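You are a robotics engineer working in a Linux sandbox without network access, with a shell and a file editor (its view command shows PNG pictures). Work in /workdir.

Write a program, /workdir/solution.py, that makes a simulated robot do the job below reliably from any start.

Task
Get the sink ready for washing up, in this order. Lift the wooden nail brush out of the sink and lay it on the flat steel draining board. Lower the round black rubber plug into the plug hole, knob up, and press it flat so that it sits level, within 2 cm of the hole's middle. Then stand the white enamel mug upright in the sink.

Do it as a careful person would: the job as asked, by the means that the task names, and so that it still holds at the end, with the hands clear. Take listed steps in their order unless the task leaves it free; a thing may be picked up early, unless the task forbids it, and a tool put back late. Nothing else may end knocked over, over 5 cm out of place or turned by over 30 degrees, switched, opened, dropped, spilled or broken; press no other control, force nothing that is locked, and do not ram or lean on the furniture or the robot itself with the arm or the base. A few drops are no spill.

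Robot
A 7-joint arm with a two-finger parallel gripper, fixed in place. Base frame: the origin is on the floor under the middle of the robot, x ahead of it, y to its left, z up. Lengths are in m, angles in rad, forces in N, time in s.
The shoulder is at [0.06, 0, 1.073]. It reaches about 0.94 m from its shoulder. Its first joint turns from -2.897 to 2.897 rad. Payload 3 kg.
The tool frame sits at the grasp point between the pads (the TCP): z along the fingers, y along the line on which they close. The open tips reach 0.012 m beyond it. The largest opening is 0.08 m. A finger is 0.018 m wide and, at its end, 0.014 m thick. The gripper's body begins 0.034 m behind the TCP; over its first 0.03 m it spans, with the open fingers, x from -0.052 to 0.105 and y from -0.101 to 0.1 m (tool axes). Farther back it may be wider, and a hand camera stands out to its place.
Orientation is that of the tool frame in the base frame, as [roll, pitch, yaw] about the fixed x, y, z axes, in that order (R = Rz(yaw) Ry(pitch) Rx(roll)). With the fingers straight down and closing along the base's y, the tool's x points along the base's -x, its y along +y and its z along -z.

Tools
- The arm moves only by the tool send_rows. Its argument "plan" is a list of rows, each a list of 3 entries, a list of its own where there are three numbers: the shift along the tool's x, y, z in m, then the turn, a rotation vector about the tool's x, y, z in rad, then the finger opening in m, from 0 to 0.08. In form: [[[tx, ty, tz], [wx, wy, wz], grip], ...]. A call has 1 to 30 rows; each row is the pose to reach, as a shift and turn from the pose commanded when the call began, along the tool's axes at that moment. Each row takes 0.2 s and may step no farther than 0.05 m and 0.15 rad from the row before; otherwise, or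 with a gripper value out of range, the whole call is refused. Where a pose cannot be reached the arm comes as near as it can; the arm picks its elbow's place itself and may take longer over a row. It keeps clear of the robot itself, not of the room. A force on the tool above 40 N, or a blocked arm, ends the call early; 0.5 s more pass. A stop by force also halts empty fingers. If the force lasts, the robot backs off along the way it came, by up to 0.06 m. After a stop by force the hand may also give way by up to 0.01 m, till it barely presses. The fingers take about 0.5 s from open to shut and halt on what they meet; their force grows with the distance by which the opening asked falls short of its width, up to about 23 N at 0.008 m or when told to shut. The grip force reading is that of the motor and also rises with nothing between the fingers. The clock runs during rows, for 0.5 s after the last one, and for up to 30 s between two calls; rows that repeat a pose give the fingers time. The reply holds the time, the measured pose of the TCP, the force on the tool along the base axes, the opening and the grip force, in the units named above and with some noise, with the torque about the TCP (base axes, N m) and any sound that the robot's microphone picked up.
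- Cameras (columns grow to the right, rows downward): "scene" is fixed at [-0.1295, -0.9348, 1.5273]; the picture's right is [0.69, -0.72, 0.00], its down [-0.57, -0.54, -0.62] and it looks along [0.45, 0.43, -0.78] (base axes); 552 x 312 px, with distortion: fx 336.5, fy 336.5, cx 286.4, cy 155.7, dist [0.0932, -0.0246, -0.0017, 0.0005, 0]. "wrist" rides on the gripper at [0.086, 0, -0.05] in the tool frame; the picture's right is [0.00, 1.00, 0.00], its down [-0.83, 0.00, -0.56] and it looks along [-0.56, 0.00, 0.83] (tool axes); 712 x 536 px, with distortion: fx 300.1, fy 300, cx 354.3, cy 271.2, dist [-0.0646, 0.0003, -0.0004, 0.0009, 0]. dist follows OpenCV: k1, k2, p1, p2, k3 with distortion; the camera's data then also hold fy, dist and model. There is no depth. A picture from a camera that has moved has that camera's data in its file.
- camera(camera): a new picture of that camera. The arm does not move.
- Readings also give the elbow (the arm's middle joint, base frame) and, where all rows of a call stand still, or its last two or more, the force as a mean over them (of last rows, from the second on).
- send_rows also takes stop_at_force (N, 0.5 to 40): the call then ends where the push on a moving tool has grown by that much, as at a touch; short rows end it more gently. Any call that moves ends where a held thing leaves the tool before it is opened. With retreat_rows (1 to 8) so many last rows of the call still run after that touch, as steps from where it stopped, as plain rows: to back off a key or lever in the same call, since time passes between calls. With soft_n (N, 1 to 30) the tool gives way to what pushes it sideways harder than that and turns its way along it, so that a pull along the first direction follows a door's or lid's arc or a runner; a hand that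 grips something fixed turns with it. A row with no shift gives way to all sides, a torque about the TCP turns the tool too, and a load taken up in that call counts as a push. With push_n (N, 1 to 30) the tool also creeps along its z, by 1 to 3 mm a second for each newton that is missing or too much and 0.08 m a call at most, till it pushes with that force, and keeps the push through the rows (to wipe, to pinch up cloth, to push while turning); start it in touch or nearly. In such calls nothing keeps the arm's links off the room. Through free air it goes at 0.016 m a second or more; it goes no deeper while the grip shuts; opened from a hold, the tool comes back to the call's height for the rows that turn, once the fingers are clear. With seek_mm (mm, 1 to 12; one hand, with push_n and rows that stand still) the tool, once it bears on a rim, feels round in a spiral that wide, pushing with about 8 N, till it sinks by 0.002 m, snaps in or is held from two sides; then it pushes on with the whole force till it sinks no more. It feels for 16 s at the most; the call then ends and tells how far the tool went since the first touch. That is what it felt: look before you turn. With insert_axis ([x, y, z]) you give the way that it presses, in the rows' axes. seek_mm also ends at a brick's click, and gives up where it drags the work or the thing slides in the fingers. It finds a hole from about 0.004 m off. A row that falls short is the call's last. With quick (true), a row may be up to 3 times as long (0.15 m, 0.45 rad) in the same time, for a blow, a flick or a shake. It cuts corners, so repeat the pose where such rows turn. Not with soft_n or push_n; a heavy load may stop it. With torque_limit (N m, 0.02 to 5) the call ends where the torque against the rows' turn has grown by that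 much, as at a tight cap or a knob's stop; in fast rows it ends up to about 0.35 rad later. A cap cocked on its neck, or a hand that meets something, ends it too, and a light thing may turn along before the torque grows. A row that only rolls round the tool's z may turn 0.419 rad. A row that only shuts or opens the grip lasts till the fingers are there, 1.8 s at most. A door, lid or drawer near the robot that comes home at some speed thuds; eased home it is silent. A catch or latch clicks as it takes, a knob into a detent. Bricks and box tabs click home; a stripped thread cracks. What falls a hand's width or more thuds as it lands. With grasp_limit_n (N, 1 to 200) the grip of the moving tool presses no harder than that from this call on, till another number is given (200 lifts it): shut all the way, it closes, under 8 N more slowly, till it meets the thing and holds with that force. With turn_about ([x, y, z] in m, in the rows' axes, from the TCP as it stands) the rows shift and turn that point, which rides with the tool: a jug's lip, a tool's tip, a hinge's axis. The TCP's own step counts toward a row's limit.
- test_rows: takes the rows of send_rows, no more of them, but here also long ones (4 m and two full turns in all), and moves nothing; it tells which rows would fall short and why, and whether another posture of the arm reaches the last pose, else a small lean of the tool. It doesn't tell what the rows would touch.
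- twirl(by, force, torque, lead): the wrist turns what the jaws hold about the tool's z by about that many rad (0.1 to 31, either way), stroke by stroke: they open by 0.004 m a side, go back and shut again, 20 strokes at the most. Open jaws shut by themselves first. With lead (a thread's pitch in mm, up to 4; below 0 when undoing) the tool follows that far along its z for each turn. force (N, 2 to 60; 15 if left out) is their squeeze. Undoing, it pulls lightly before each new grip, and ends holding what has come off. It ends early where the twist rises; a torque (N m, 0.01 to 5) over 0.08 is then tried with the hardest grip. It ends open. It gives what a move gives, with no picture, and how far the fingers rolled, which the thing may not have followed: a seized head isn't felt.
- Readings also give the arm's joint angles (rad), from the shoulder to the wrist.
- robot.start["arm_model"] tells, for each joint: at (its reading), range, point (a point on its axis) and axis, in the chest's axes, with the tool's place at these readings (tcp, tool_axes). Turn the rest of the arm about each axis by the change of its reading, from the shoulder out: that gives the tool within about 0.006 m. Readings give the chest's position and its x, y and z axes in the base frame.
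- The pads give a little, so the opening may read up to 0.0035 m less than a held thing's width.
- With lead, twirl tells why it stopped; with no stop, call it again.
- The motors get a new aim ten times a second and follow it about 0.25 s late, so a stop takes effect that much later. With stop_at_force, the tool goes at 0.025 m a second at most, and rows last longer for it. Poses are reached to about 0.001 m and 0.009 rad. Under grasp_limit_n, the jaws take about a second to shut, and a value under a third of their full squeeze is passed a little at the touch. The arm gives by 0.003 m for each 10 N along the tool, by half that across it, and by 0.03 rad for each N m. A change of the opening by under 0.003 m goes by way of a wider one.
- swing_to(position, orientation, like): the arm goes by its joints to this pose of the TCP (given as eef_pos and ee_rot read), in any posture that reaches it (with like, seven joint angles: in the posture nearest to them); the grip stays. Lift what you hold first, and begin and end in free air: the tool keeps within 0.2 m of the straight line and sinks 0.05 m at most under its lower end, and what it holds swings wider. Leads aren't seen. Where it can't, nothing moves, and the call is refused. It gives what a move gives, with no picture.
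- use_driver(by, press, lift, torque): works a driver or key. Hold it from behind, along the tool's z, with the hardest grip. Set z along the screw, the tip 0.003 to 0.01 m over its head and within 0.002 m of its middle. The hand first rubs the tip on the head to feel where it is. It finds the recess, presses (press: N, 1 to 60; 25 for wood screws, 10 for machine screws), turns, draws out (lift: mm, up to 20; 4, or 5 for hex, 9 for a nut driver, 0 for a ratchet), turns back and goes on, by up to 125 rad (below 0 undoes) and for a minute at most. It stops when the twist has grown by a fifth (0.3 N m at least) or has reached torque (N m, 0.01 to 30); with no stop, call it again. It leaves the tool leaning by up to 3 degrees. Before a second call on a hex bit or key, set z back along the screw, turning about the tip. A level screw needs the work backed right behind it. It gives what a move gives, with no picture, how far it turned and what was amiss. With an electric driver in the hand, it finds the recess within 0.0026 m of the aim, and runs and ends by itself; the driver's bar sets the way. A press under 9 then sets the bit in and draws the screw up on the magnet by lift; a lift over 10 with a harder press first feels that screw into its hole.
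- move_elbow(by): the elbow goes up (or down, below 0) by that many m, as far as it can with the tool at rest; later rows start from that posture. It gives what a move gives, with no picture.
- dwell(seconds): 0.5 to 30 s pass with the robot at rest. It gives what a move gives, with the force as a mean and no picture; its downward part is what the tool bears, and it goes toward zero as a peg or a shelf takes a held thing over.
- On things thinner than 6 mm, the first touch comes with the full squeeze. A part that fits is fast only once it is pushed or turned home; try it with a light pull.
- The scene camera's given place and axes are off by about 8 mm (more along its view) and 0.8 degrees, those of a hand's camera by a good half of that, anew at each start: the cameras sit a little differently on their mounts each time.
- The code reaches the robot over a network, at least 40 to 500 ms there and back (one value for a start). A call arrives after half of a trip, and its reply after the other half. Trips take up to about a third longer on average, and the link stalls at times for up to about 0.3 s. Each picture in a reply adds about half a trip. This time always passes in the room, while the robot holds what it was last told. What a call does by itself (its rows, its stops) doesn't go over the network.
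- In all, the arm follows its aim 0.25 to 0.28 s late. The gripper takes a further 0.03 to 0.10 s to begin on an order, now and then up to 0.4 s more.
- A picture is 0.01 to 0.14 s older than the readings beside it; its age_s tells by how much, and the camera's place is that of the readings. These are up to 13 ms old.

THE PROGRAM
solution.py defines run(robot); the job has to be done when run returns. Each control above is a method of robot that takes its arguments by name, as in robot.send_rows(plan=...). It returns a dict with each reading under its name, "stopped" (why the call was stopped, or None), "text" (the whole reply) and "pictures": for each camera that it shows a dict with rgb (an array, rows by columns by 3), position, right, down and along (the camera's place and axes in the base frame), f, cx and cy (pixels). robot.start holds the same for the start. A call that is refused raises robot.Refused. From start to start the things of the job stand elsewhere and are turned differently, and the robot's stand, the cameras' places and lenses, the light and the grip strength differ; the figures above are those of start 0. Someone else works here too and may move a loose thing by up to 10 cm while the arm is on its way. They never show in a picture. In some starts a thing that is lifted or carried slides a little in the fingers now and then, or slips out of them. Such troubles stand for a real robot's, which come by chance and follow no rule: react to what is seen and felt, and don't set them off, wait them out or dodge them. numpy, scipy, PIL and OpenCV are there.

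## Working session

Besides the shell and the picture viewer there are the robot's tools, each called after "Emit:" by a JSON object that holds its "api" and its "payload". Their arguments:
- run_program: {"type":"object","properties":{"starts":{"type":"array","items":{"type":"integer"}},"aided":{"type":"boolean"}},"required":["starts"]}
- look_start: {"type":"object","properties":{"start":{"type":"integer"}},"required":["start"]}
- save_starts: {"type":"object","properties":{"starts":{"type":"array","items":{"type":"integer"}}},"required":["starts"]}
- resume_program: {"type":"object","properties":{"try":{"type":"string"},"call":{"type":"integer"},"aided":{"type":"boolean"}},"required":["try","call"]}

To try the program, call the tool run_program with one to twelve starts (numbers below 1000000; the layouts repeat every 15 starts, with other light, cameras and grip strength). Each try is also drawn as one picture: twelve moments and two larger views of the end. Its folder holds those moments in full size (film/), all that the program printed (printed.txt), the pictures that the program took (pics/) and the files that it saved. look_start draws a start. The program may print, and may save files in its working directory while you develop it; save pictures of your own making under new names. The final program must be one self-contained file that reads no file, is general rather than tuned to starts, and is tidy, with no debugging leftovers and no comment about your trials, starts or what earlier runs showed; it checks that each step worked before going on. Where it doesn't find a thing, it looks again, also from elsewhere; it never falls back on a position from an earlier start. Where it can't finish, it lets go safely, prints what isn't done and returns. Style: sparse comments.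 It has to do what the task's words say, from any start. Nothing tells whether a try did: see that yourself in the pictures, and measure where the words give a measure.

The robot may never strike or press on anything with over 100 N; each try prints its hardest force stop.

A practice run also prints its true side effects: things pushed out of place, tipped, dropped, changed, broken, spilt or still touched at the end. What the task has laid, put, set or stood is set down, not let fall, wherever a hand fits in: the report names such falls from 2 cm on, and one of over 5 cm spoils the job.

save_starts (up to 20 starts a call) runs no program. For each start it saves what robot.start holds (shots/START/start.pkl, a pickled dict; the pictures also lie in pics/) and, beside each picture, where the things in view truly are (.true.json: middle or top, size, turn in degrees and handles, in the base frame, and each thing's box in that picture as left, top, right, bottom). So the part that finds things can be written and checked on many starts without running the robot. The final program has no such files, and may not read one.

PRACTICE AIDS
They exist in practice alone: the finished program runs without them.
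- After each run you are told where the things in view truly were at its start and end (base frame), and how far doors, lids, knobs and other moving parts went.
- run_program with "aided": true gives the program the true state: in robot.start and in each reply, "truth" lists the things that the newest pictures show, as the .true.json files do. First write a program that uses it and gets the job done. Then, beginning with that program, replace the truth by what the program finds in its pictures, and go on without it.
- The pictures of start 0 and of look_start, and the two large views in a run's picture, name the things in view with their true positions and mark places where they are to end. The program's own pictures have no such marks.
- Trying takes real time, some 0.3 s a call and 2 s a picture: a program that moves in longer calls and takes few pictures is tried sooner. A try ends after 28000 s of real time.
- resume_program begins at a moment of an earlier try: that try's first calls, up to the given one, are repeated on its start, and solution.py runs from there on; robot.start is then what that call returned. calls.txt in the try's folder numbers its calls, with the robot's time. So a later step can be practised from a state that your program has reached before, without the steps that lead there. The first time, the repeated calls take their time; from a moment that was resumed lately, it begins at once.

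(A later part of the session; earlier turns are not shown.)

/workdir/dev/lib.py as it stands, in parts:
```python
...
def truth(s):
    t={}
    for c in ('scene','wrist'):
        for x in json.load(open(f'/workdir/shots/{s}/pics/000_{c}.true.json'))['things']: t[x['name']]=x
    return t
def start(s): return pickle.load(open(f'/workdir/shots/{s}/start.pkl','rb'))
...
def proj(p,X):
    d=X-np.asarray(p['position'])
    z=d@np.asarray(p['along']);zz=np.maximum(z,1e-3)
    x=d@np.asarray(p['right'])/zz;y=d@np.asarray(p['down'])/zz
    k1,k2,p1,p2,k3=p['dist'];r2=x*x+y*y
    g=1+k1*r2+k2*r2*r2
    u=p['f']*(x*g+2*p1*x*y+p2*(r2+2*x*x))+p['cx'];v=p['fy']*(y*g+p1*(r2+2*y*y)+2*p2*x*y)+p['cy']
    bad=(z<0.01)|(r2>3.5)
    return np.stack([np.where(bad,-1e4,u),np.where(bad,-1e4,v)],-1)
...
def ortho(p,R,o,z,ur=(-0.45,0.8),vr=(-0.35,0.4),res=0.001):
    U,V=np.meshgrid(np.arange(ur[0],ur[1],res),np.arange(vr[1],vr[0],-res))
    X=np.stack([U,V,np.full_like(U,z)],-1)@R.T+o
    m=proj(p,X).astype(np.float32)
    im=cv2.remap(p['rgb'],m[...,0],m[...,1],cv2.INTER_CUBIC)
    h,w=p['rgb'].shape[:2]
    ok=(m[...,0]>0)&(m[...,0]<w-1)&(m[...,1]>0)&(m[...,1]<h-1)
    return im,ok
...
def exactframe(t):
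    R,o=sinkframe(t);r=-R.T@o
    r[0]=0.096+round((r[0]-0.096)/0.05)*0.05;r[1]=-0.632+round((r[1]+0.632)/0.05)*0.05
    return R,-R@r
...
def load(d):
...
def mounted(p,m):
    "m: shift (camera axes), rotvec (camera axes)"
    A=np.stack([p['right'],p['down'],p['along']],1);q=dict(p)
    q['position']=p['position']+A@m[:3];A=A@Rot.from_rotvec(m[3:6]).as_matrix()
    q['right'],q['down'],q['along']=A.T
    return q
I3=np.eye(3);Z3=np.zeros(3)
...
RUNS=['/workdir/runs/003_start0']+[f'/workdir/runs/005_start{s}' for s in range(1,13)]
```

```bash
cd /workdir; cat dev/o5.py; cat dev/showlog.py; cat dev/mont.py; cat dev/pr.sh; ls shots/0 shots/0/pics; cat shots/0/pics/*wrist.true.json | head -80
```

```text
from lib import *
def strainer(p,c,half=0.02,res=0.0005,z=0.632):
    H=half+0.028
    im=patch(p,(c[0],c[1],z),H,res).astype(np.float32)
    g=np.log(im.mean(2)+8)
    g=g-cv2.GaussianBlur(g,(0,0),0.003/res)
    g=g/np.sqrt(cv2.GaussianBlur(g*g,(0,0),0.003/res)+0.02**2)
    n=int(0.026/res);y,x=np.mgrid[-n:n+1,-n:n+1]*res;y=-y
    r=np.hypot(x,y);w=np.clip((r-0.009)/0.003,0,1)*np.clip((0.025-r)/0.003,0,1)
    k=(-w*np.cos(12*np.arctan2(y,x))/w.sum()).astype(np.float32)
    s=cv2.matchTemplate(g,k,cv2.TM_CCORR)
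    i,j=np.unravel_index(s.argmax(),s.shape)
    if min(i,j)==0 or max(i,j)==len(s)-1: return None,0
    di=0.5*(s[i-1,j]-s[i+1,j])/(s[i-1,j]-2*s[i,j]+s[i+1,j]);dj=0.5*(s[i,j-1]-s[i,j+1])/(s[i,j-1]-2*s[i,j]+s[i,j+1])
    return np.array([c[0]-H+(j+dj+n)*res,c[1]+H-(i+di+n)*res,z]),s[i,j]
if __name__=='__main__':
  obs={}
  for d in RUNS:
    L=load(d);o=[];sc=[]
    for i in (1,2,3,4,5,6,8,9,10,15,16):
        p=L[i][1];x,s=strainer(p,(0,-0.0118));sc.append(round(float(s),2))
        if s>0.25: o.append((i,p,proj(p,x),s))
    obs[d]=o;print(d[-8:],sc)
  N=len(RUNS)
  def res(q):
    r=[]
    for k,d in enumerate(RUNS):
        m=q[3+6*k:9+6*k]
        for i,p,uv,s in obs[d]: r+=list((proj(mounted(p,m),q[:3])-uv)/0.4)
        r+=list(m[:3]/0.004)+list(m[3:]/0.008)
    return np.array(r)
  f=least_squares(res,np.r_[0,-0.0118,0.632,np.zeros(6*N)],loss='soft_l1',x_scale=0.001)
  print(f.x[:3]);M={}
  for k,d in enumerate(RUNS):
    m=f.x[3+6*k:9+6*k];M[d]=m
    print(d[-8:],(m[:3]*1000).round(1),np.degrees(m[3:]).round(2),[(i,round(float(np.linalg.norm(proj(mounted(p,m),f.x[:3])-uv)),1)) for i,p,uv,s in obs[d]])
  pickle.dump(M,open('mounts.pkl','wb'))
import sys,pickle,cv2,numpy as np
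L=pickle.load(open(sys.argv[1]+'/log.pkl','rb'))
if len(sys.argv)==2:
    print([(i,t) for i,(t,_) in enumerate(L)]);sys.exit()
out=sys.argv[2];cols=int(sys.argv[3]);sc=float(sys.argv[4])
ims=[]
for i in map(int,sys.argv[5:]):
    t,r=L[i];p=list(r['pictures'].values())[-1]
    im=cv2.resize(p['rgb'][:,:,::-1],(int(712*sc),int(536*sc)),interpolation=cv2.INTER_AREA if sc<1 else cv2.INTER_CUBIC)
    cv2.putText(im,f'{i} {t}',(5,18),0,0.55,(0,255,255),1);ims.append(im)
while len(ims)%cols: ims.append(np.zeros_like(ims[0]))
cv2.imwrite(out,np.vstack([np.hstack(ims[i:i+cols]) for i in range(0,len(ims),cols)]))
import sys,cv2,numpy as np
out=sys.argv[1];cols=int(sys.argv[2]);sc=float(sys.argv[3]);fs=sys.argv[4:]
ims=[]
for f in fs:
    im=cv2.imread(f);im=cv2.resize(im,(int(712*sc),int(536*sc)),interpolation=cv2.INTER_AREA if sc<1 else cv2.INTER_CUBIC)
    cv2.putText(im,f.split('/')[-1][:-4],(5,18),0,0.55,(0,255,255),1);ims.append(im)
while len(ims)%cols: ims.append(np.zeros_like(ims[0]))
cv2.imwrite(out,np.vstack([np.hstack(ims[i:i+cols]) for i in range(0,len(ims),cols)]))
sed -e "s/stopped in row \([0-9]*\): the force on the tool changed by as much as was asked; the commanded pose now lies on the row's line, as far along as the tool got/TOUCH\1/g" -e "s/ (the readings are from after the stop); the commanded pose is now the measured one//g" -e "s/\['mean.*//" -e "s/\[\"TOUCH.*//" -e "s/\['stops.*//" $1/printed.txt
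shots/0:
pics
start.pkl

shots/0/pics:
000_scene.json
000_scene.png
000_scene.true.json
000_wrist.json
000_wrist.png
000_wrist.true.json
{"time_s": 0.0, "things": [{"name": "nail brush", "centre": [0.585, -0.379, 0.657], "size": [0.095, 0.036, 0.034], "yaw": -135.0, "tilt": 0, "foot_top_z": [0.64, 0.674], "box": [362, 359, 393, 387]}, {"name": "draining board", "top": [0.191, -0.693, 0.794], "size": [0.31, 0.35], "yaw": -135.0}, {"name": "sink plug", "centre": [0.177, -0.594, 0.808], "size": [0.061, 0.061, 0.027], "yaw": -135.0, "tilt": 0, "foot_top_z": [0.794, 0.821], "box": [219, 256, 263, 293]}, {"name": "plug hole", "top": [0.577, -0.371, 0.632], "size": [0.062, 0.062], "yaw": -135.0}, {"name": "enamel mug", "centre": [0.09, -0.709, 0.834], "size": [0.118, 0.086, 0.08], "yaw": -62.0, "tilt": 0, "foot_top_z": [0.794, 0.874], "handles": [[0.117, -0.759, 0.845]], "box": [63, 181, 180, 279]}, {"name": "sink", "top": [0.585, -0.379, 0.64], "size": [0.5, 0.32], "yaw": -135.0}]}
```

```bash
cd /workdir/dev; python3 mont.py /tmp/m.png 4 0.6 $(for s in 0 1 2 3 4 5 6 7; do echo ../shots/$s/pics/000_scene.png ../shots/$s/pics/000_wrist.png; done); python3 showlog.py ../runs/005_start3 /tmp/l.png 4 0.6 1 2 3 4 5 6 8 10 11 12 13 15 16 17 19 21
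```

```text
(no output)
```

View /tmp/m.png

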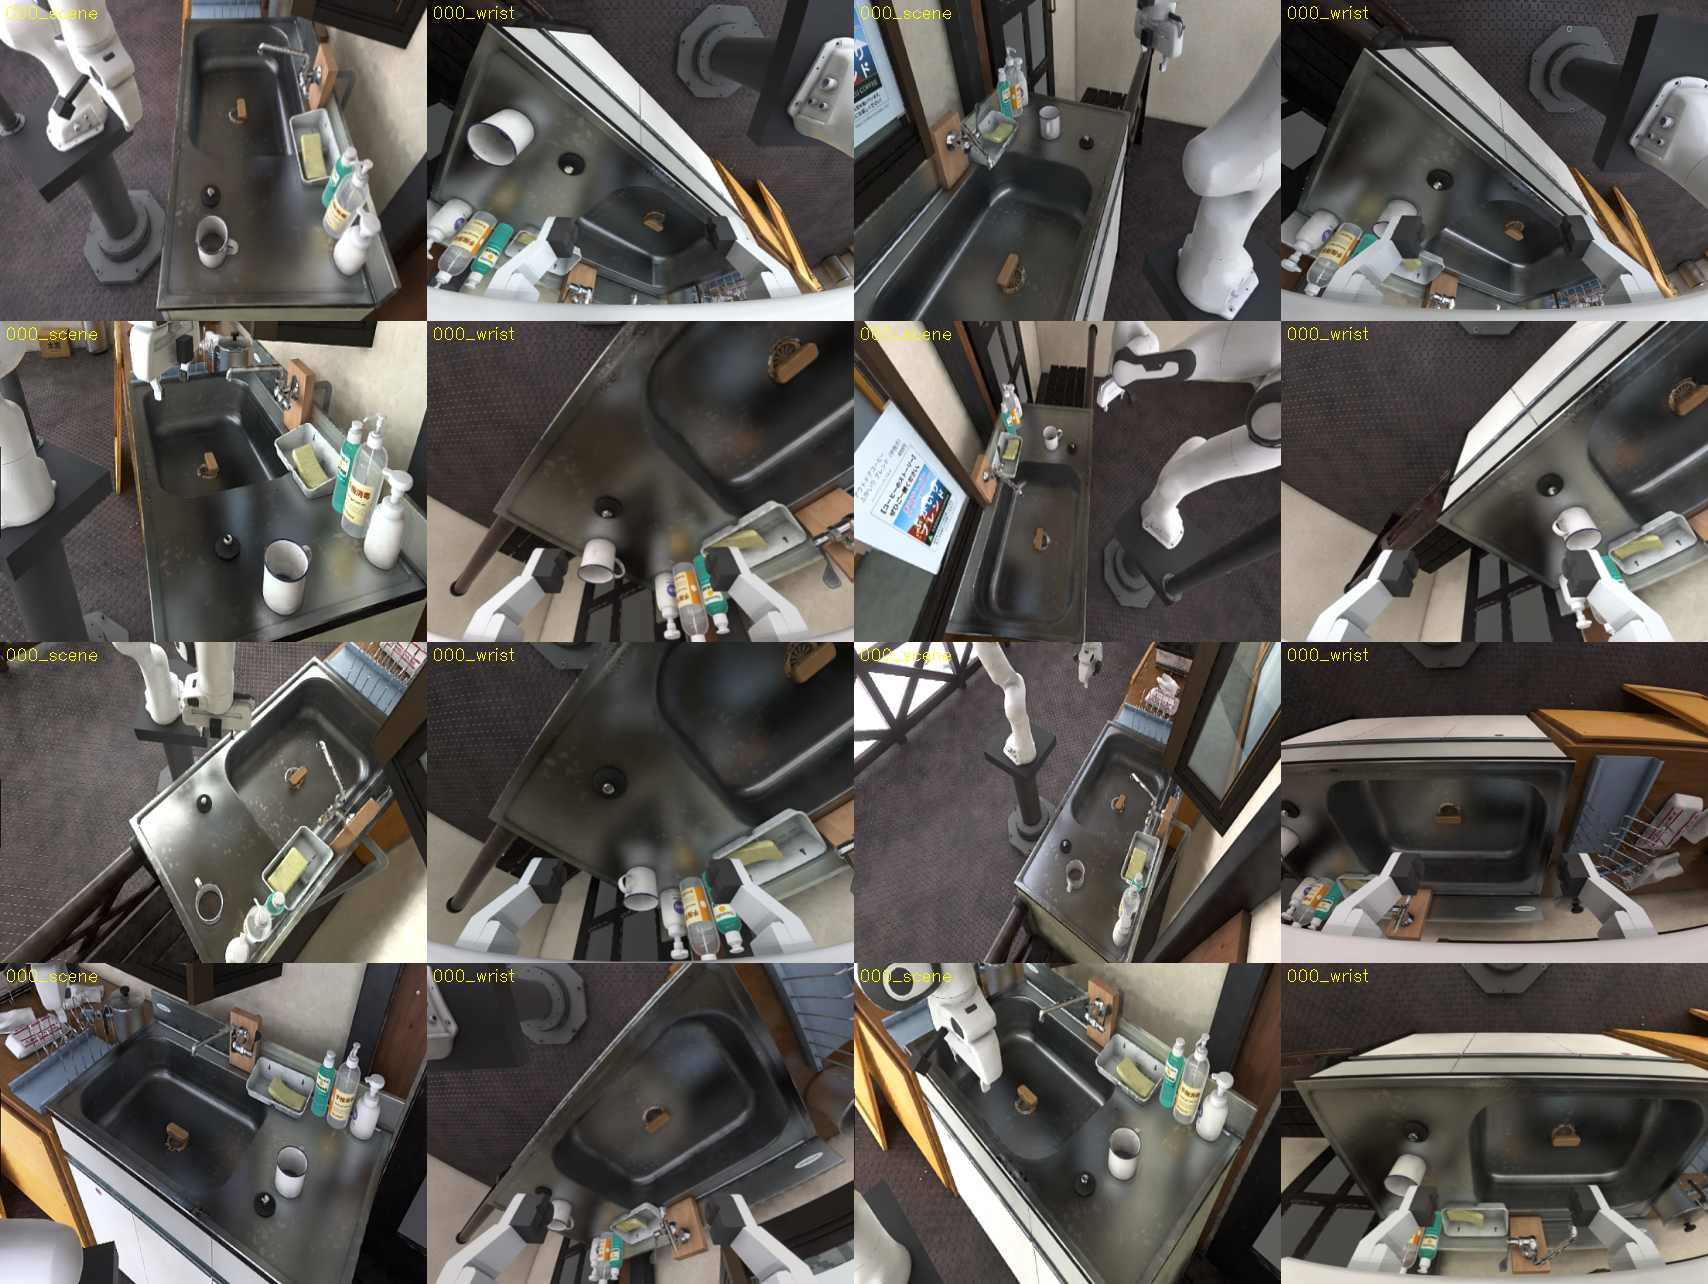

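View /tmp/l.png

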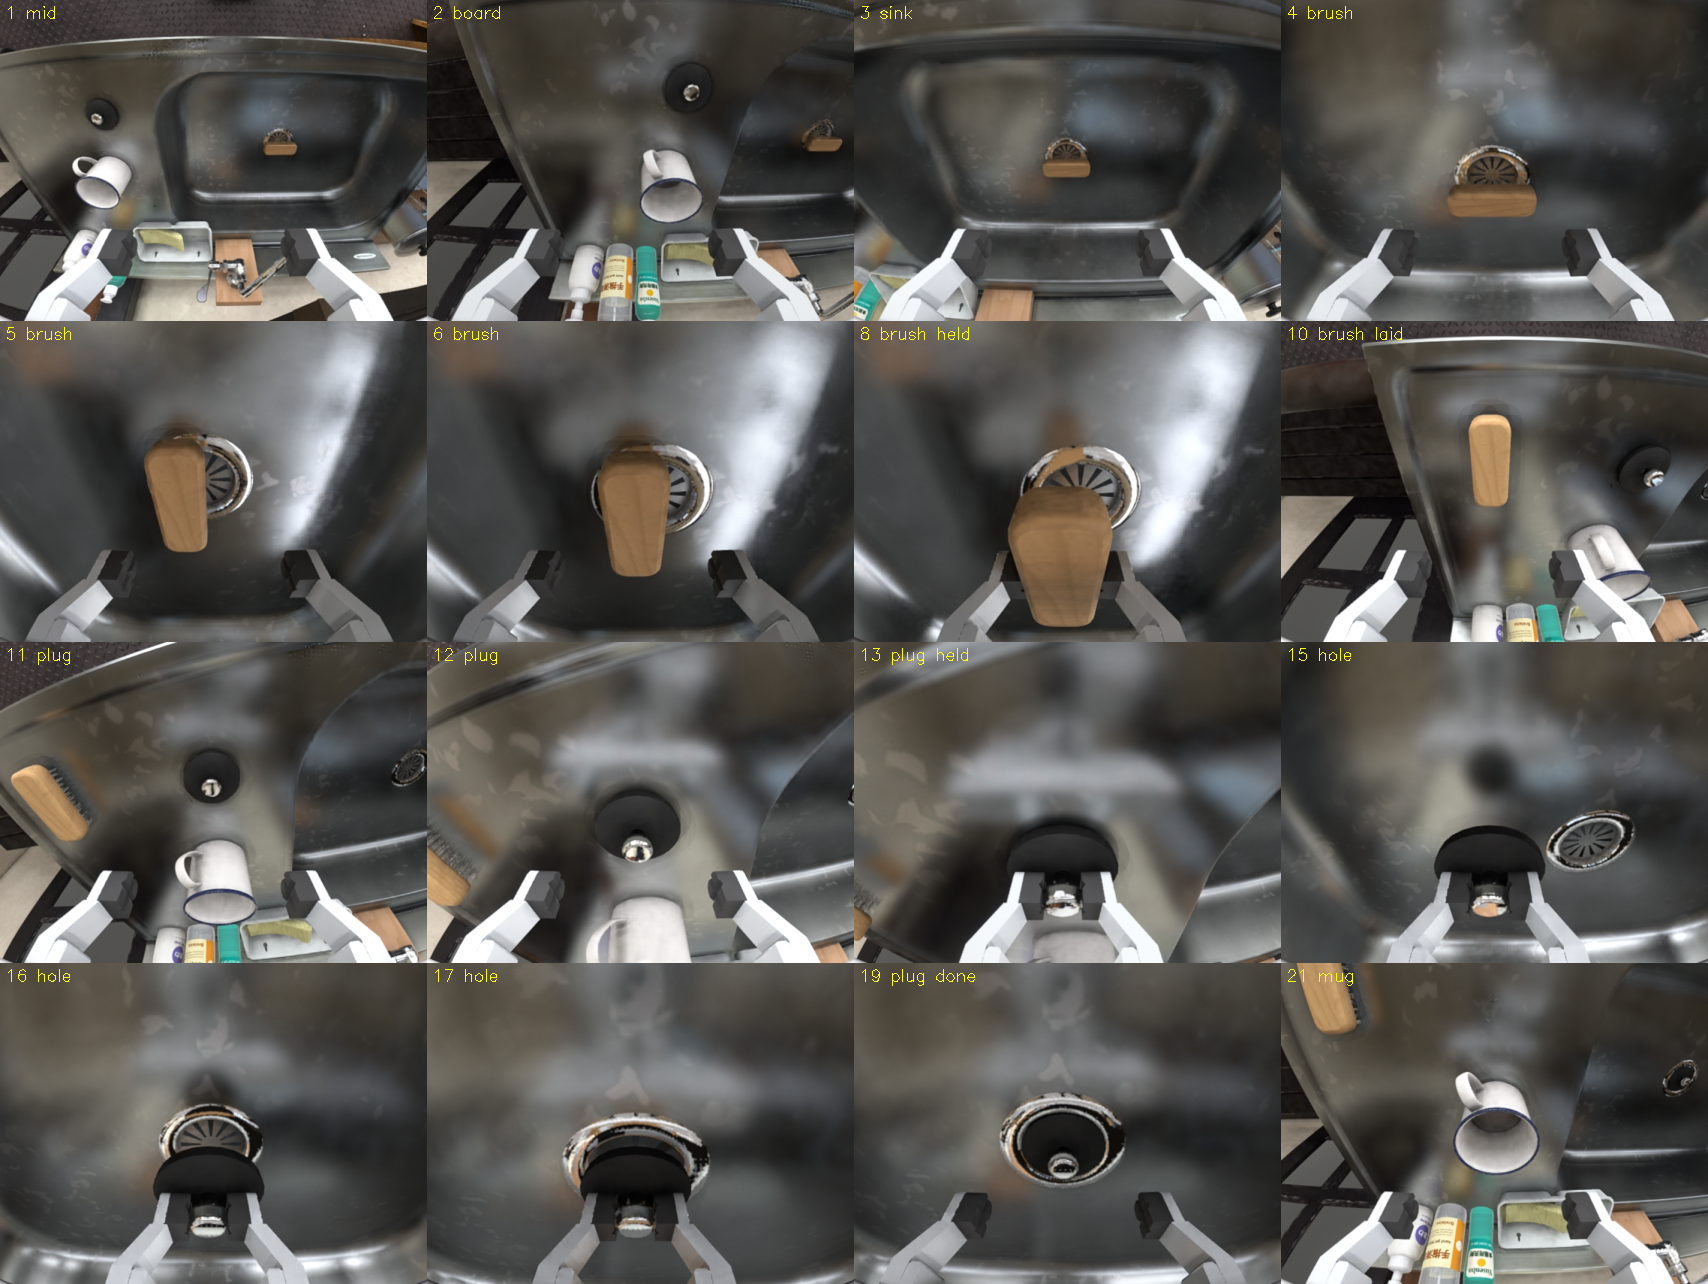

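```bash
cd /workdir/dev; cat > z1.py <<'E'
from lib import *
M=pickle.load(open('mounts.pkl','rb'))
rows=[]
for d in RUNS[:12:2]:
    L=load(d);r=[]
    for i in (11,12,13,15,17,19):
        p=mounted(L[i][1],M[d]);c=L[i][2]['plug'][0]
        uv=proj(p,c);dist=np.linalg.norm(c-p['position']);h=int(300*0.05/dist)
        im=cv2.getRectSubPix(p['rgb'],(2*h,2*h),tuple(map(float,uv)))
        im=cv2.resize(im,(280,280),interpolation=cv2.INTER_CUBIC)
        im=(255*(im/255.)**0.6).astype(np.uint8)
        cv2.putText(im,f"{d[-7:]} {i} t{L[i][2]['plug'][2]}",(3,14),0,0.45,(255,255,0),1)
        r.append(im[...,::-1])
    rows.append(np.hstack(r))
cv2.imwrite('/tmp/z.png',np.vstack(rows))
E
python3 z1.py
```

```text
(no output)
```

View /tmp/z.png

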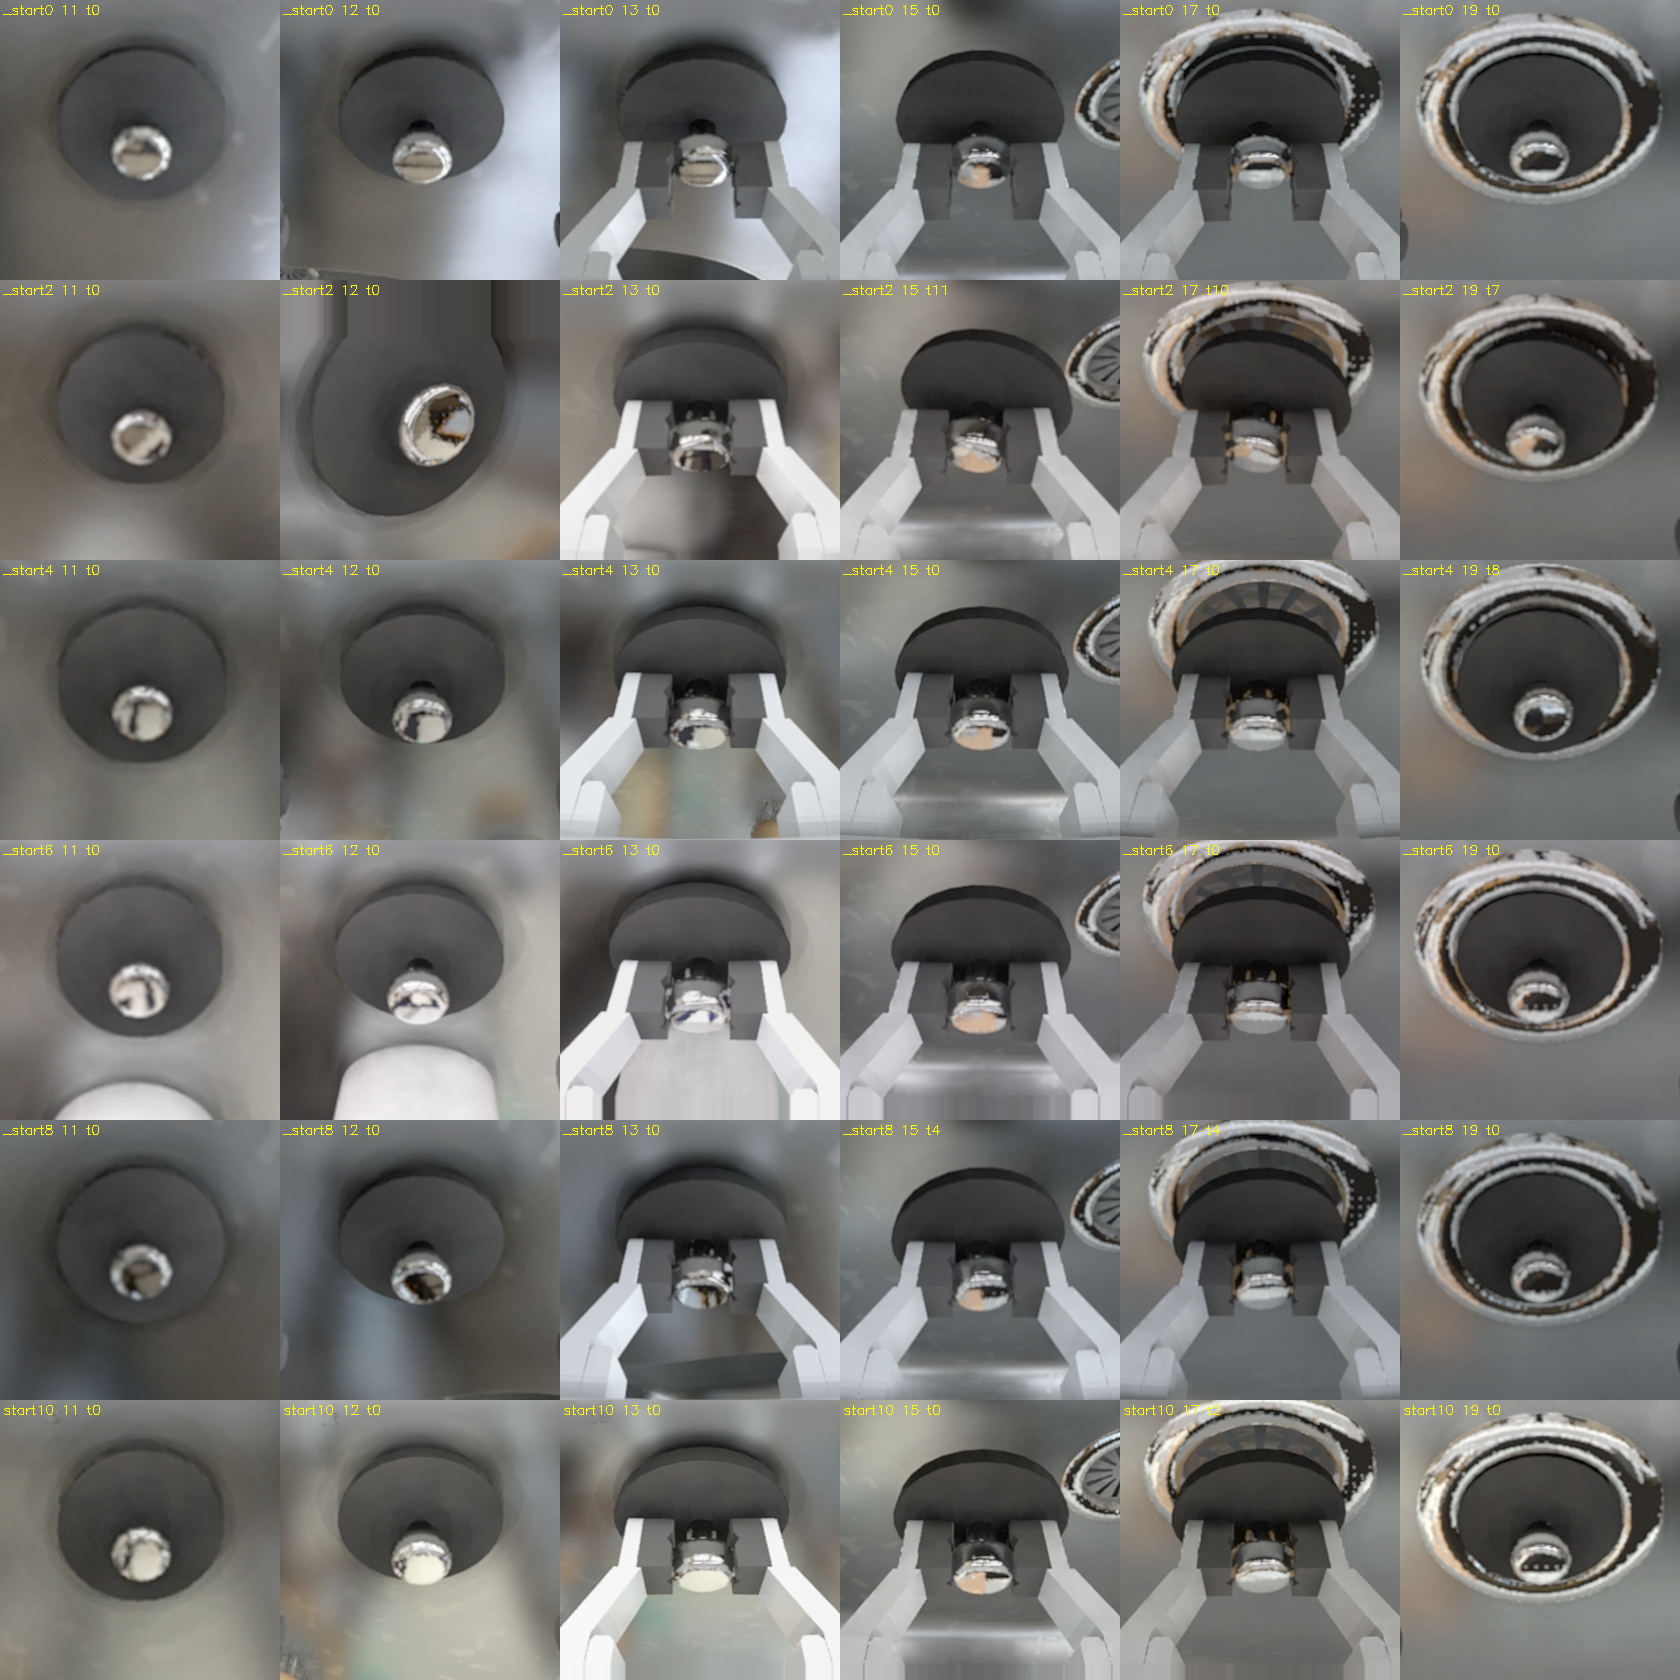

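Emit:
{"api": "save_starts", "payload": {"starts": [20,21,22,23,24,25,26,27,28,29,30,31,32,33,34,35,36,37,38,39]}}

```text
shots/20: start.pkl, pics/000_scene.true.json, pics/000_wrist.true.json
shots/21: start.pkl, pics/000_scene.true.json, pics/000_wrist.true.json
shots/22: start.pkl, pics/000_scene.true.json, pics/000_wrist.true.json
shots/23: start.pkl, pics/000_scene.true.json, pics/000_wrist.true.json
shots/24: start.pkl, pics/000_scene.true.json, pics/000_wrist.true.json
shots/25: start.pkl, pics/000_scene.true.json, pics/000_wrist.true.json
shots/26: start.pkl, pics/000_scene.true.json, pics/000_wrist.true.json
shots/27: start.pkl, pics/000_scene.true.json, pics/000_wrist.true.json
shots/28: start.pkl, pics/000_scene.true.json, pics/000_wrist.true.json
shots/29: start.pkl, pics/000_scene.true.json, pics/000_wrist.true.json
shots/30: start.pkl, pics/000_scene.true.json, pics/000_wrist.true.json
shots/31: start.pkl, pics/000_scene.true.json, pics/000_wrist.true.json
shots/32: start.pkl, pics/000_scene.true.json, pics/000_wrist.true.json
shots/33: start.pkl, pics/000_scene.true.json, pics/000_wrist.true.json
shots/34: start.pkl, pics/000_scene.true.json, pics/000_wrist.true.json
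shots/35: start.pkl, pics/000_scene.true.json, pics/000_wrist.true.json
shots/36: start.pkl, pics/000_scene.true.json, pics/000_wrist.true.json
shots/37: start.pkl, pics/000_scene.true.json, pics/000_wrist.true.json
shots/38: start.pkl, pics/000_scene.true.json, pics/000_wrist.true.json
shots/39: start.pkl, pics/000_scene.true.json, pics/000_wrist.true.json
```

```bash
cd /workdir/dev; cat > z2.py <<'E'
from lib import *
acc=0;n=0
for s in range(20):
    t=truth(s);R,o=exactframe(t);st=start(s)
    for c in('scene','wrist'):
        im,ok=ortho(st['pictures'][c],R,o,0.794,(-0.5,0.85),(-0.4,0.45),0.002)
        g=np.log(im.astype(np.float32)+10);g=cv2.GaussianBlur(g,(0,0),1.5)
        gx=cv2.Sobel(g,cv2.CV_32F,1,0);gy=cv2.Sobel(g,cv2.CV_32F,0,1)
        m=np.sqrt((gx**2+gy**2).mean(2));ok=ndi.binary_erosion(ok,iterations=5)
        acc=acc+np.minimum(m,0.4)*ok;n=n+ok
a=acc/np.maximum(n,1);a=(np.clip(a/0.4,0,1)*255).astype(np.uint8)
acc=0;n=0;acc2=0
for d in RUNS:
    p=load(d)[1][1]
    im,ok=ortho(p,I3,Z3,0.794,(-0.5,0.85),(-0.4,0.45),0.002)
    acc=acc+im.astype(float)*ok[...,None];n=n+ok
b=(255*(acc/np.maximum(n,1)[...,None]/255)**0.6).astype(np.uint8)[...,::-1]
out=np.hstack([cv2.cvtColor(a,cv2.COLOR_GRAY2BGR),b]);out=cv2.resize(out,None,fx=1.3,fy=1.3)
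cv2.imwrite('/tmp/z.png',out)
E
python3 z2.py
```

```text
(no output)
```

View /tmp/z.png

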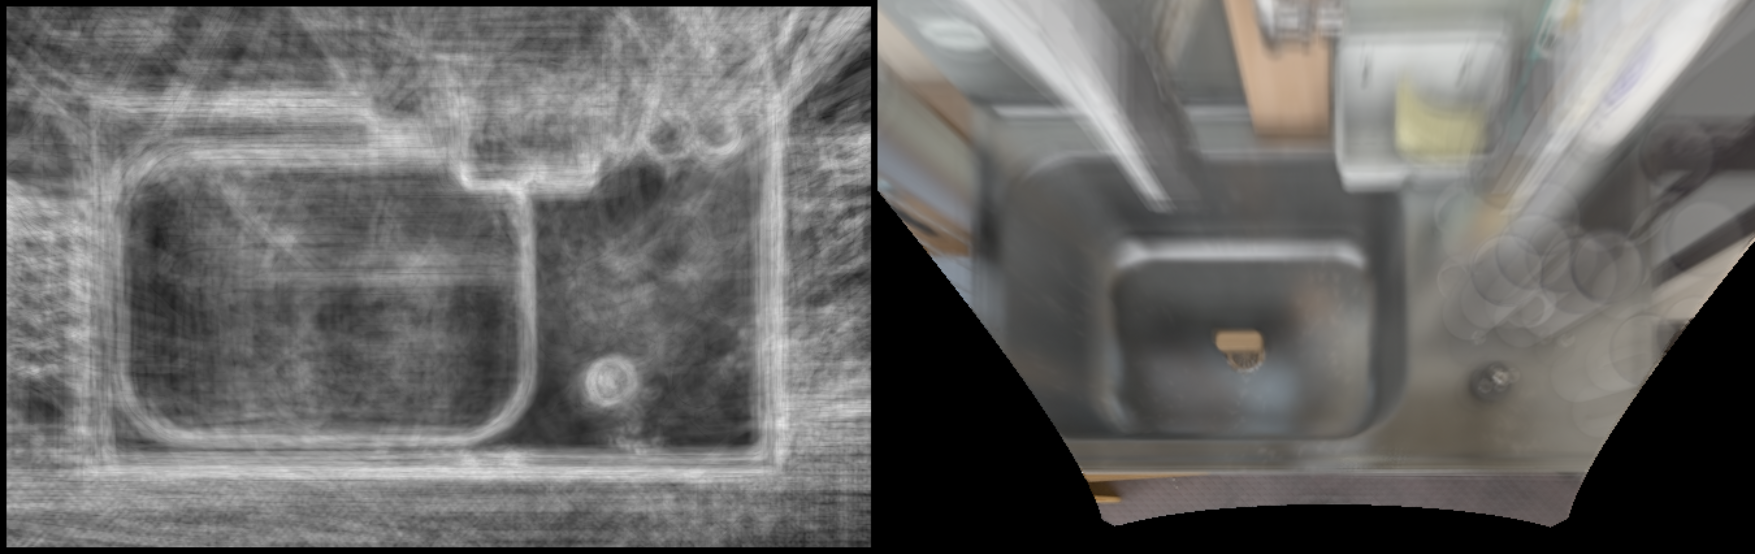

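```bash
cd /workdir/dev; cat > v_base.py <<'E'
import cv2
import numpy as np
from scipy.ndimage import map_coordinates
from scipy.optimize import least_squares
from scipy.spatial.transform import Rotation

PI = np.pi
UP = np.array([0.0, 0.0, 1.0])
COUNTER_Z, FLOOR_Z, STRAINER_Z = 0.794, 0.640, 0.632
HOLE = np.array([0.0, -0.012, STRAINER_Z])


def turn(axis, angle):
    return Rotation.from_euler(axis, angle).as_matrix()


def circle(radius, z=0.0, n=48):
    a = np.arange(n) * 2 * PI / n
    return np.c_[radius * np.cos(a), radius * np.sin(a), np.full(n, z)]


def blur(image, sigma):
    return cv2.GaussianBlur(image, (0, 0), sigma)


def disc(radius):
    n = 2 * int(round(radius)) + 1
    return cv2.getStructuringElement(cv2.MORPH_ELLIPSE, (n, n))


class View:
    """A picture with its camera's pose in a chosen frame."""

    def __init__(self, picture, axes=np.eye(3), origin=np.zeros(3)):
        self.rgb = np.asarray(picture['rgb'], np.float32)
        self.log = np.log(self.rgb + 8)
        self.focal = np.array([picture['f'], picture.get('fy', picture['f'])])
        self.centre = np.array([picture['cx'], picture['cy']])
        self.dist = np.array(picture.get('dist', np.zeros(5)), float)
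        self.given = (axes.T @ (np.array(picture['position']) - origin),
                      axes.T @ np.array([picture[k] for k in ('right', 'down', 'along')]).T)
        self.mounted(np.zeros(6))

    def mounted(self, mount):
        """Correct the given pose by a shift and a turn in the camera's axes."""
        eye, axes = self.given
        self.eye, self.axes = eye + axes @ mount[:3], axes @ Rotation.from_rotvec(mount[3:]).as_matrix()
        return self

    def project(self, points):
        d = (points - self.eye) @ self.axes
        depth = np.maximum(d[..., 2], 1e-3)
        x, y = d[..., 0] / depth, d[..., 1] / depth
        k1, k2, p1, p2, k3 = self.dist
        r2 = x * x + y * y
        g = 1 + r2 * (k1 + r2 * (k2 + r2 * k3))
        lens = np.stack([x * g + 2 * p1 * x * y + p2 * (r2 + 2 * x * x),
                         y * g + 2 * p2 * x * y + p1 * (r2 + 2 * y * y)], -1)
        limit = 1.7 * np.sum((self.centre / self.focal) ** 2)
        return np.where((r2 < limit)[..., None], lens * self.focal + self.centre, -1e3)

    def inside(self, pixels):
        return np.all((pixels > 2) & (pixels < np.array(self.rgb.shape[1::-1]) - 3), -1)

    def plan(self, image, middle, half, cell):
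        """The image as seen from above on a level plane: values, visibility and grid points."""
        u, v = [np.arange(-round(h / cell), round(h / cell) + 1) * cell for h in np.broadcast_to(half, 2)]
        grid = np.stack(np.meshgrid(u, v, 0.0), -1)[:, :, 0] + middle
        pixels = self.project(grid).astype(np.float32)
        return cv2.remap(image, pixels, None, cv2.INTER_LINEAR, borderMode=cv2.BORDER_REPLICATE), self.inside(pixels), grid


def hue_match(rgb, hue, spread, saturation):
    h, s, v = cv2.split(cv2.cvtColor(blur(rgb, 0.8) / 255, cv2.COLOR_RGB2HSV))
    return (np.clip(2 - np.abs(h - hue) / spread, 0, 1) * np.clip((s - saturation) / 0.1, 0, 1)
            * np.clip((v - 0.12) / 0.1, 0, 1))


WOOD, SPONGE, TEAL = (30, 9, 0.33), (57, 9, 0.25), (168, 12, 0.4)


def sink_edges():
    """Points along the counter's outline and the basin's rim, with the angles of their normals."""
    rows = [(u, -0.272, PI / 2) for u in np.arange(-0.35, 0.7, 0.03)]
    rows += [(u, v, 0) for u in (-0.36, 0.69) for v in np.arange(-0.25, 0.2, 0.03)]
    rows += [(u, -0.222, PI / 2) for u in np.arange(-0.2, 0.21, 0.03)]
    rows += [(u, 0.205, PI / 2) for u in np.arange(-0.2, 0.15, 0.03)]
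    rows += [(u, v, 0) for u in (-0.315, 0.312) for v in np.arange(-0.11, 0.13, 0.015)]
    for u, v, first in ((0.2, -0.11, -PI / 2), (-0.2, -0.11, PI), (-0.2, 0.09, PI / 2)):
        rows += [(u + 0.113 * np.cos(a), v + 0.113 * np.sin(a), a) for a in first + np.linspace(0.15, 1.42, 10)]
    return np.array(rows)


def locate_sink(views):
    """Best pose of the sink in the base frame: axes, origin, score and the best score of any other pose."""
    half, cell = 1.6, 0.005
    marks = [(WOOD, (0.0, 0.0, 0.67)), (WOOD, (0.133, 0.25, 0.87)), (SPONGE, (0.32, 0.215, 0.84)), (TEAL, (0.46, 0.23, 0.92))]
    grain, colour = 0, [0] * len(marks)
    for view in views:
        image, seen, _ = view.plan(blur(view.log, 0.7), UP * COUNTER_Z, half, cell)
        slope = cv2.Sobel(image, -1, 1, 0) + 1j * cv2.Sobel(image, -1, 0, 1)
        square = (slope ** 2).mean(2)
        square = np.dstack([square.real, square.imag]) / (blur((abs(slope) ** 2).mean(2), 2.5) + 0.1)[..., None]
        grain = grain + blur(square * cv2.erode(np.uint8(seen), disc(2))[..., None], 1.5)
        for i, (hue, (_, _, z)) in enumerate(marks):
            match, seen, _ = view.plan(hue_match(view.rgb, *hue), UP * z, half, cell)
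            match = blur(match * seen, 2)
            colour[i] = colour[i] + blur(cv2.dilate(np.clip(2 * match - 3 * blur(match, 16), 0, 1), disc(3)), 2)
    edges = sink_edges()
    stands = np.stack(np.meshgrid(np.arange(-0.4, 0.75, 0.0125), np.arange(-1.0, -0.35, 0.0125)), -1).reshape(-1, 2)
    yaws = np.radians(np.arange(-180, 180, 1.5))
    scores = np.zeros((len(yaws), len(stands)))
    for k, yaw in enumerate(yaws):
        axes = turn('z', yaw)[:2, :2]

        def cells(points):
            at = (points @ axes.T + half) / cell + 0.5 - (stands @ axes.T / cell)[:, None]
            return at[..., 1].astype(int), at[..., 0].astype(int)

        angle = 2 * (edges[:, 2] + yaw)
        scores[k] = np.einsum('spc,pc->s', grain[tuple(np.clip(cells(edges[:, :2]), 0, len(grain) - 1))], np.c_[np.cos(angle), np.sin(angle)]) / len(edges)
        for layer, (_, place) in zip(colour, marks):
            scores[k] += WC * layer[tuple(np.clip(cells(np.array([place[:2]])), 0, len(grain) - 1))][:, 0]
    k, i = np.unravel_index(scores.argmax(), scores.shape)
    other = (np.cos(yaws - yaws[k]) < np.cos(0.15))[:, None] | (np.linalg.norm(stands - stands[i], axis=1) > 0.1)
    axes = turn('z', yaws[k])
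    return axes, -axes @ np.r_[stands[i], 0], scores[k, i], scores[other].max()
WC=0.15
E
cat > t_loc.py <<'E'
import sys,time
from lib import truth,start,exactframe
import v_base as V,numpy as np
V.WC=float(sys.argv[1]);cams=sys.argv[2].split(',')
for s in range(int(sys.argv[3]),int(sys.argv[4])):
    R,o=exactframe(truth(s));st=start(s);t0=time.time()
    A,b,sc,s2=V.locate_sink([V.View(st['pictures'][c]) for c in cams])
    print(s,(R.T@(b-o))[:2].round(3),round(np.degrees(np.arctan2((R.T@A)[1,0],(R.T@A)[0,0])),1),round(sc,2),round(s2,2),round(time.time()-t0,1),end=' | ' if s%2==0 else '\n')
E
python3 t_loc.py 0.15 scene,wrist 0 20 > /tmp/a & python3 t_loc.py 0.15 scene,wrist 20 40 > /tmp/b; wait; cat /tmp/a /tmp/b
```

```text
0 [-0.004 -0.007] 0.0 1.65 1.15 16.4 | 1 [-0.017 -0.007] 0.0 1.6 1.01 17.6
2 [-0.004 -0.007] -0.0 1.61 1.22 14.3 | 3 [-0.01   0.015] 1.5 1.65 1.21 22.5
4 [0.008 0.006] -0.0 1.82 1.17 20.1 | 5 [0.002 0.003] 1.5 2.02 1.49 20.0
6 [ 0.004 -0.023] 1.5 2.1 1.36 18.6 | 7 [-0.004 -0.007] 0.0 2.25 1.68 19.4
8 [-0.004 -0.007] 0.0 1.79 1.2 16.1 | 9 [-0.004 -0.007] -0.0 1.87 1.47 14.6
10 [-0.004  0.006] 0.0 1.74 1.39 11.6 | 11 [-0.    -0.003] -1.5 1.78 1.17 15.4
12 [0.021 0.006] 0.0 2.08 1.5 14.0 | 13 [0.003 0.002] 1.5 1.71 1.3 16.2
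14 [-0.004 -0.007] 0.0 1.91 1.38 12.0 | 15 [ 0.008 -0.007] 0.0 1.41 0.84 17.2
16 [-0.    -0.003] -1.5 1.47 1.15 15.7 | 17 [-0.004  0.006] -0.0 1.64 1.17 15.9
18 [ 0.003 -0.009] 1.5 1.79 1.44 13.6 | 19 [-0.004 -0.007] -0.0 2.08 1.21 12.7
20 [0.008 0.006] 0.0 2.23 1.69 16.9 | 21 [-0.004 -0.007] -0.0 1.9 1.43 17.7
22 [0.008 0.006] 0.0 1.9 1.56 17.1 | 23 [ 0.003 -0.012] 1.5 2.09 1.51 27.4
24 [-0.004 -0.007] -0.0 1.59 1.22 18.4 | 25 [ 0.021 -0.007] 0.0 2.31 1.55 19.4
26 [0.008 0.006] 0.0 1.36 1.0 17.3 | 27 [0.008 0.006] 0.0 2.0 1.42 17.0
28 [-0.017 -0.007] -0.0 1.7 1.3 14.2 | 29 [-0.004 -0.007] 0.0 1.71 1.29 14.4
30 [-0.005  0.027] -3.0 1.93 1.48 11.8 | 31 [-0.004  0.006] 0.0 1.85 1.24 15.4
32 [ 0.005 -0.022] 1.5 1.6 1.24 12.7 | 33 [-0.042  0.006] -0.0 1.33 0.99 15.2
34 [ 0.008 -0.007] -0.0 1.38 0.97 15.0 | 35 [-0.004  0.006] 0.0 1.97 1.6 14.1
36 [0.002 0.01 ] -1.5 1.81 1.34 15.0 | 37 [ 0.014 -0.002] -1.5 2.01 1.6 15.5
38 [0.008 0.006] 0.0 2.06 1.61 14.0 | 39 [ 0.008 -0.007] -0.0 1.74 1.21 12.9
```

```bash
cd /workdir/dev; cat > z3.py <<'E'
from lib import *
import v_base as V
M=pickle.load(open('mounts.pkl','rb'))
def samp(v,img,X):
    px=v.project(X);return ndi.map_coordinates(img,[px[...,1],px[...,0]],order=1,mode='nearest'),v.inside(px)
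def acc(name,idx,rs,zs):
    out=np.zeros((2,len(zs),len(rs)));n=0
    for d in RUNS:
        L=load(d)
        for i in idx:
            v=V.View(L[i][1]).mounted(M[d]);c=L[i][2][name][0].copy();c[2]=0.794
            if np.linalg.norm((c-v.eye)[:2])>0.15: continue
            g=V.blur(v.log.mean(2),0.7)
            to=np.arctan2(*(v.eye-c)[1::-1])
            for k,a in enumerate((np.linspace(-1.2,1.2,30)+to,np.linspace(1.4,2*np.pi-1.4,40)+to)):
                Z,R,A=np.meshgrid(zs,rs,a,indexing='ij')
                f=lambda R:samp(v,g,c+np.stack([R*np.cos(A),R*np.sin(A),Z],-1))
                (a1,ok),(a0,_)=f(R+0.0004),f(R-0.0004)
                out[k]+=(np.clip(a1-a0,-0.3,0.3)*ok).mean(2)
            n+=1
    return out/n
ims=[]
for name,idx,rs,zs in(('plug',(11,12),np.arange(0.004,0.04,0.0002),np.arange(0.034,-0.006,-0.0002)),('mug',(21,22),np.arange(0.022,0.058,0.0002),np.arange(0.1,0.06,-0.0002))):
    o=acc(name,idx,rs,zs);o=np.clip(o/np.abs(o).max((1,2),keepdims=True)*2,-1,1)
    for k in range(2):
        im=np.dstack([np.clip(-o[k],0,1),np.abs(o[k])*0.4,np.clip(o[k],0,1)]);im=cv2.resize((im*255).astype(np.uint8),None,fx=2.4,fy=2.4)
        for j,r in enumerate(rs):
            if abs(r*200-round(r*200))<1e-6: cv2.line(im,(int(j*2.4),0),(int(j*2.4),999),(90,90,90));cv2.putText(im,'%d'%round(r*1000),(int(j*2.4),12),0,0.4,(255,255,255))
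        for j,r in enumerate(zs):
            if abs(r*200-round(r*200))<1e-6: cv2.line(im,(0,int(j*2.4)),(999,int(j*2.4)),(90,90,90));cv2.putText(im,'%d'%round(r*1000),(0,int(j*2.4)),0,0.4,(255,255,255))
        ims.append(im[:478,:430])
cv2.imwrite('/tmp/z.png',np.hstack(ims))
E
python3 z3.py;  python3 showlog.py ../runs/005_start7 /tmp/l.png 4 0.6 2 21 22 23 24 26 28 29
```

```text
(no output)
```

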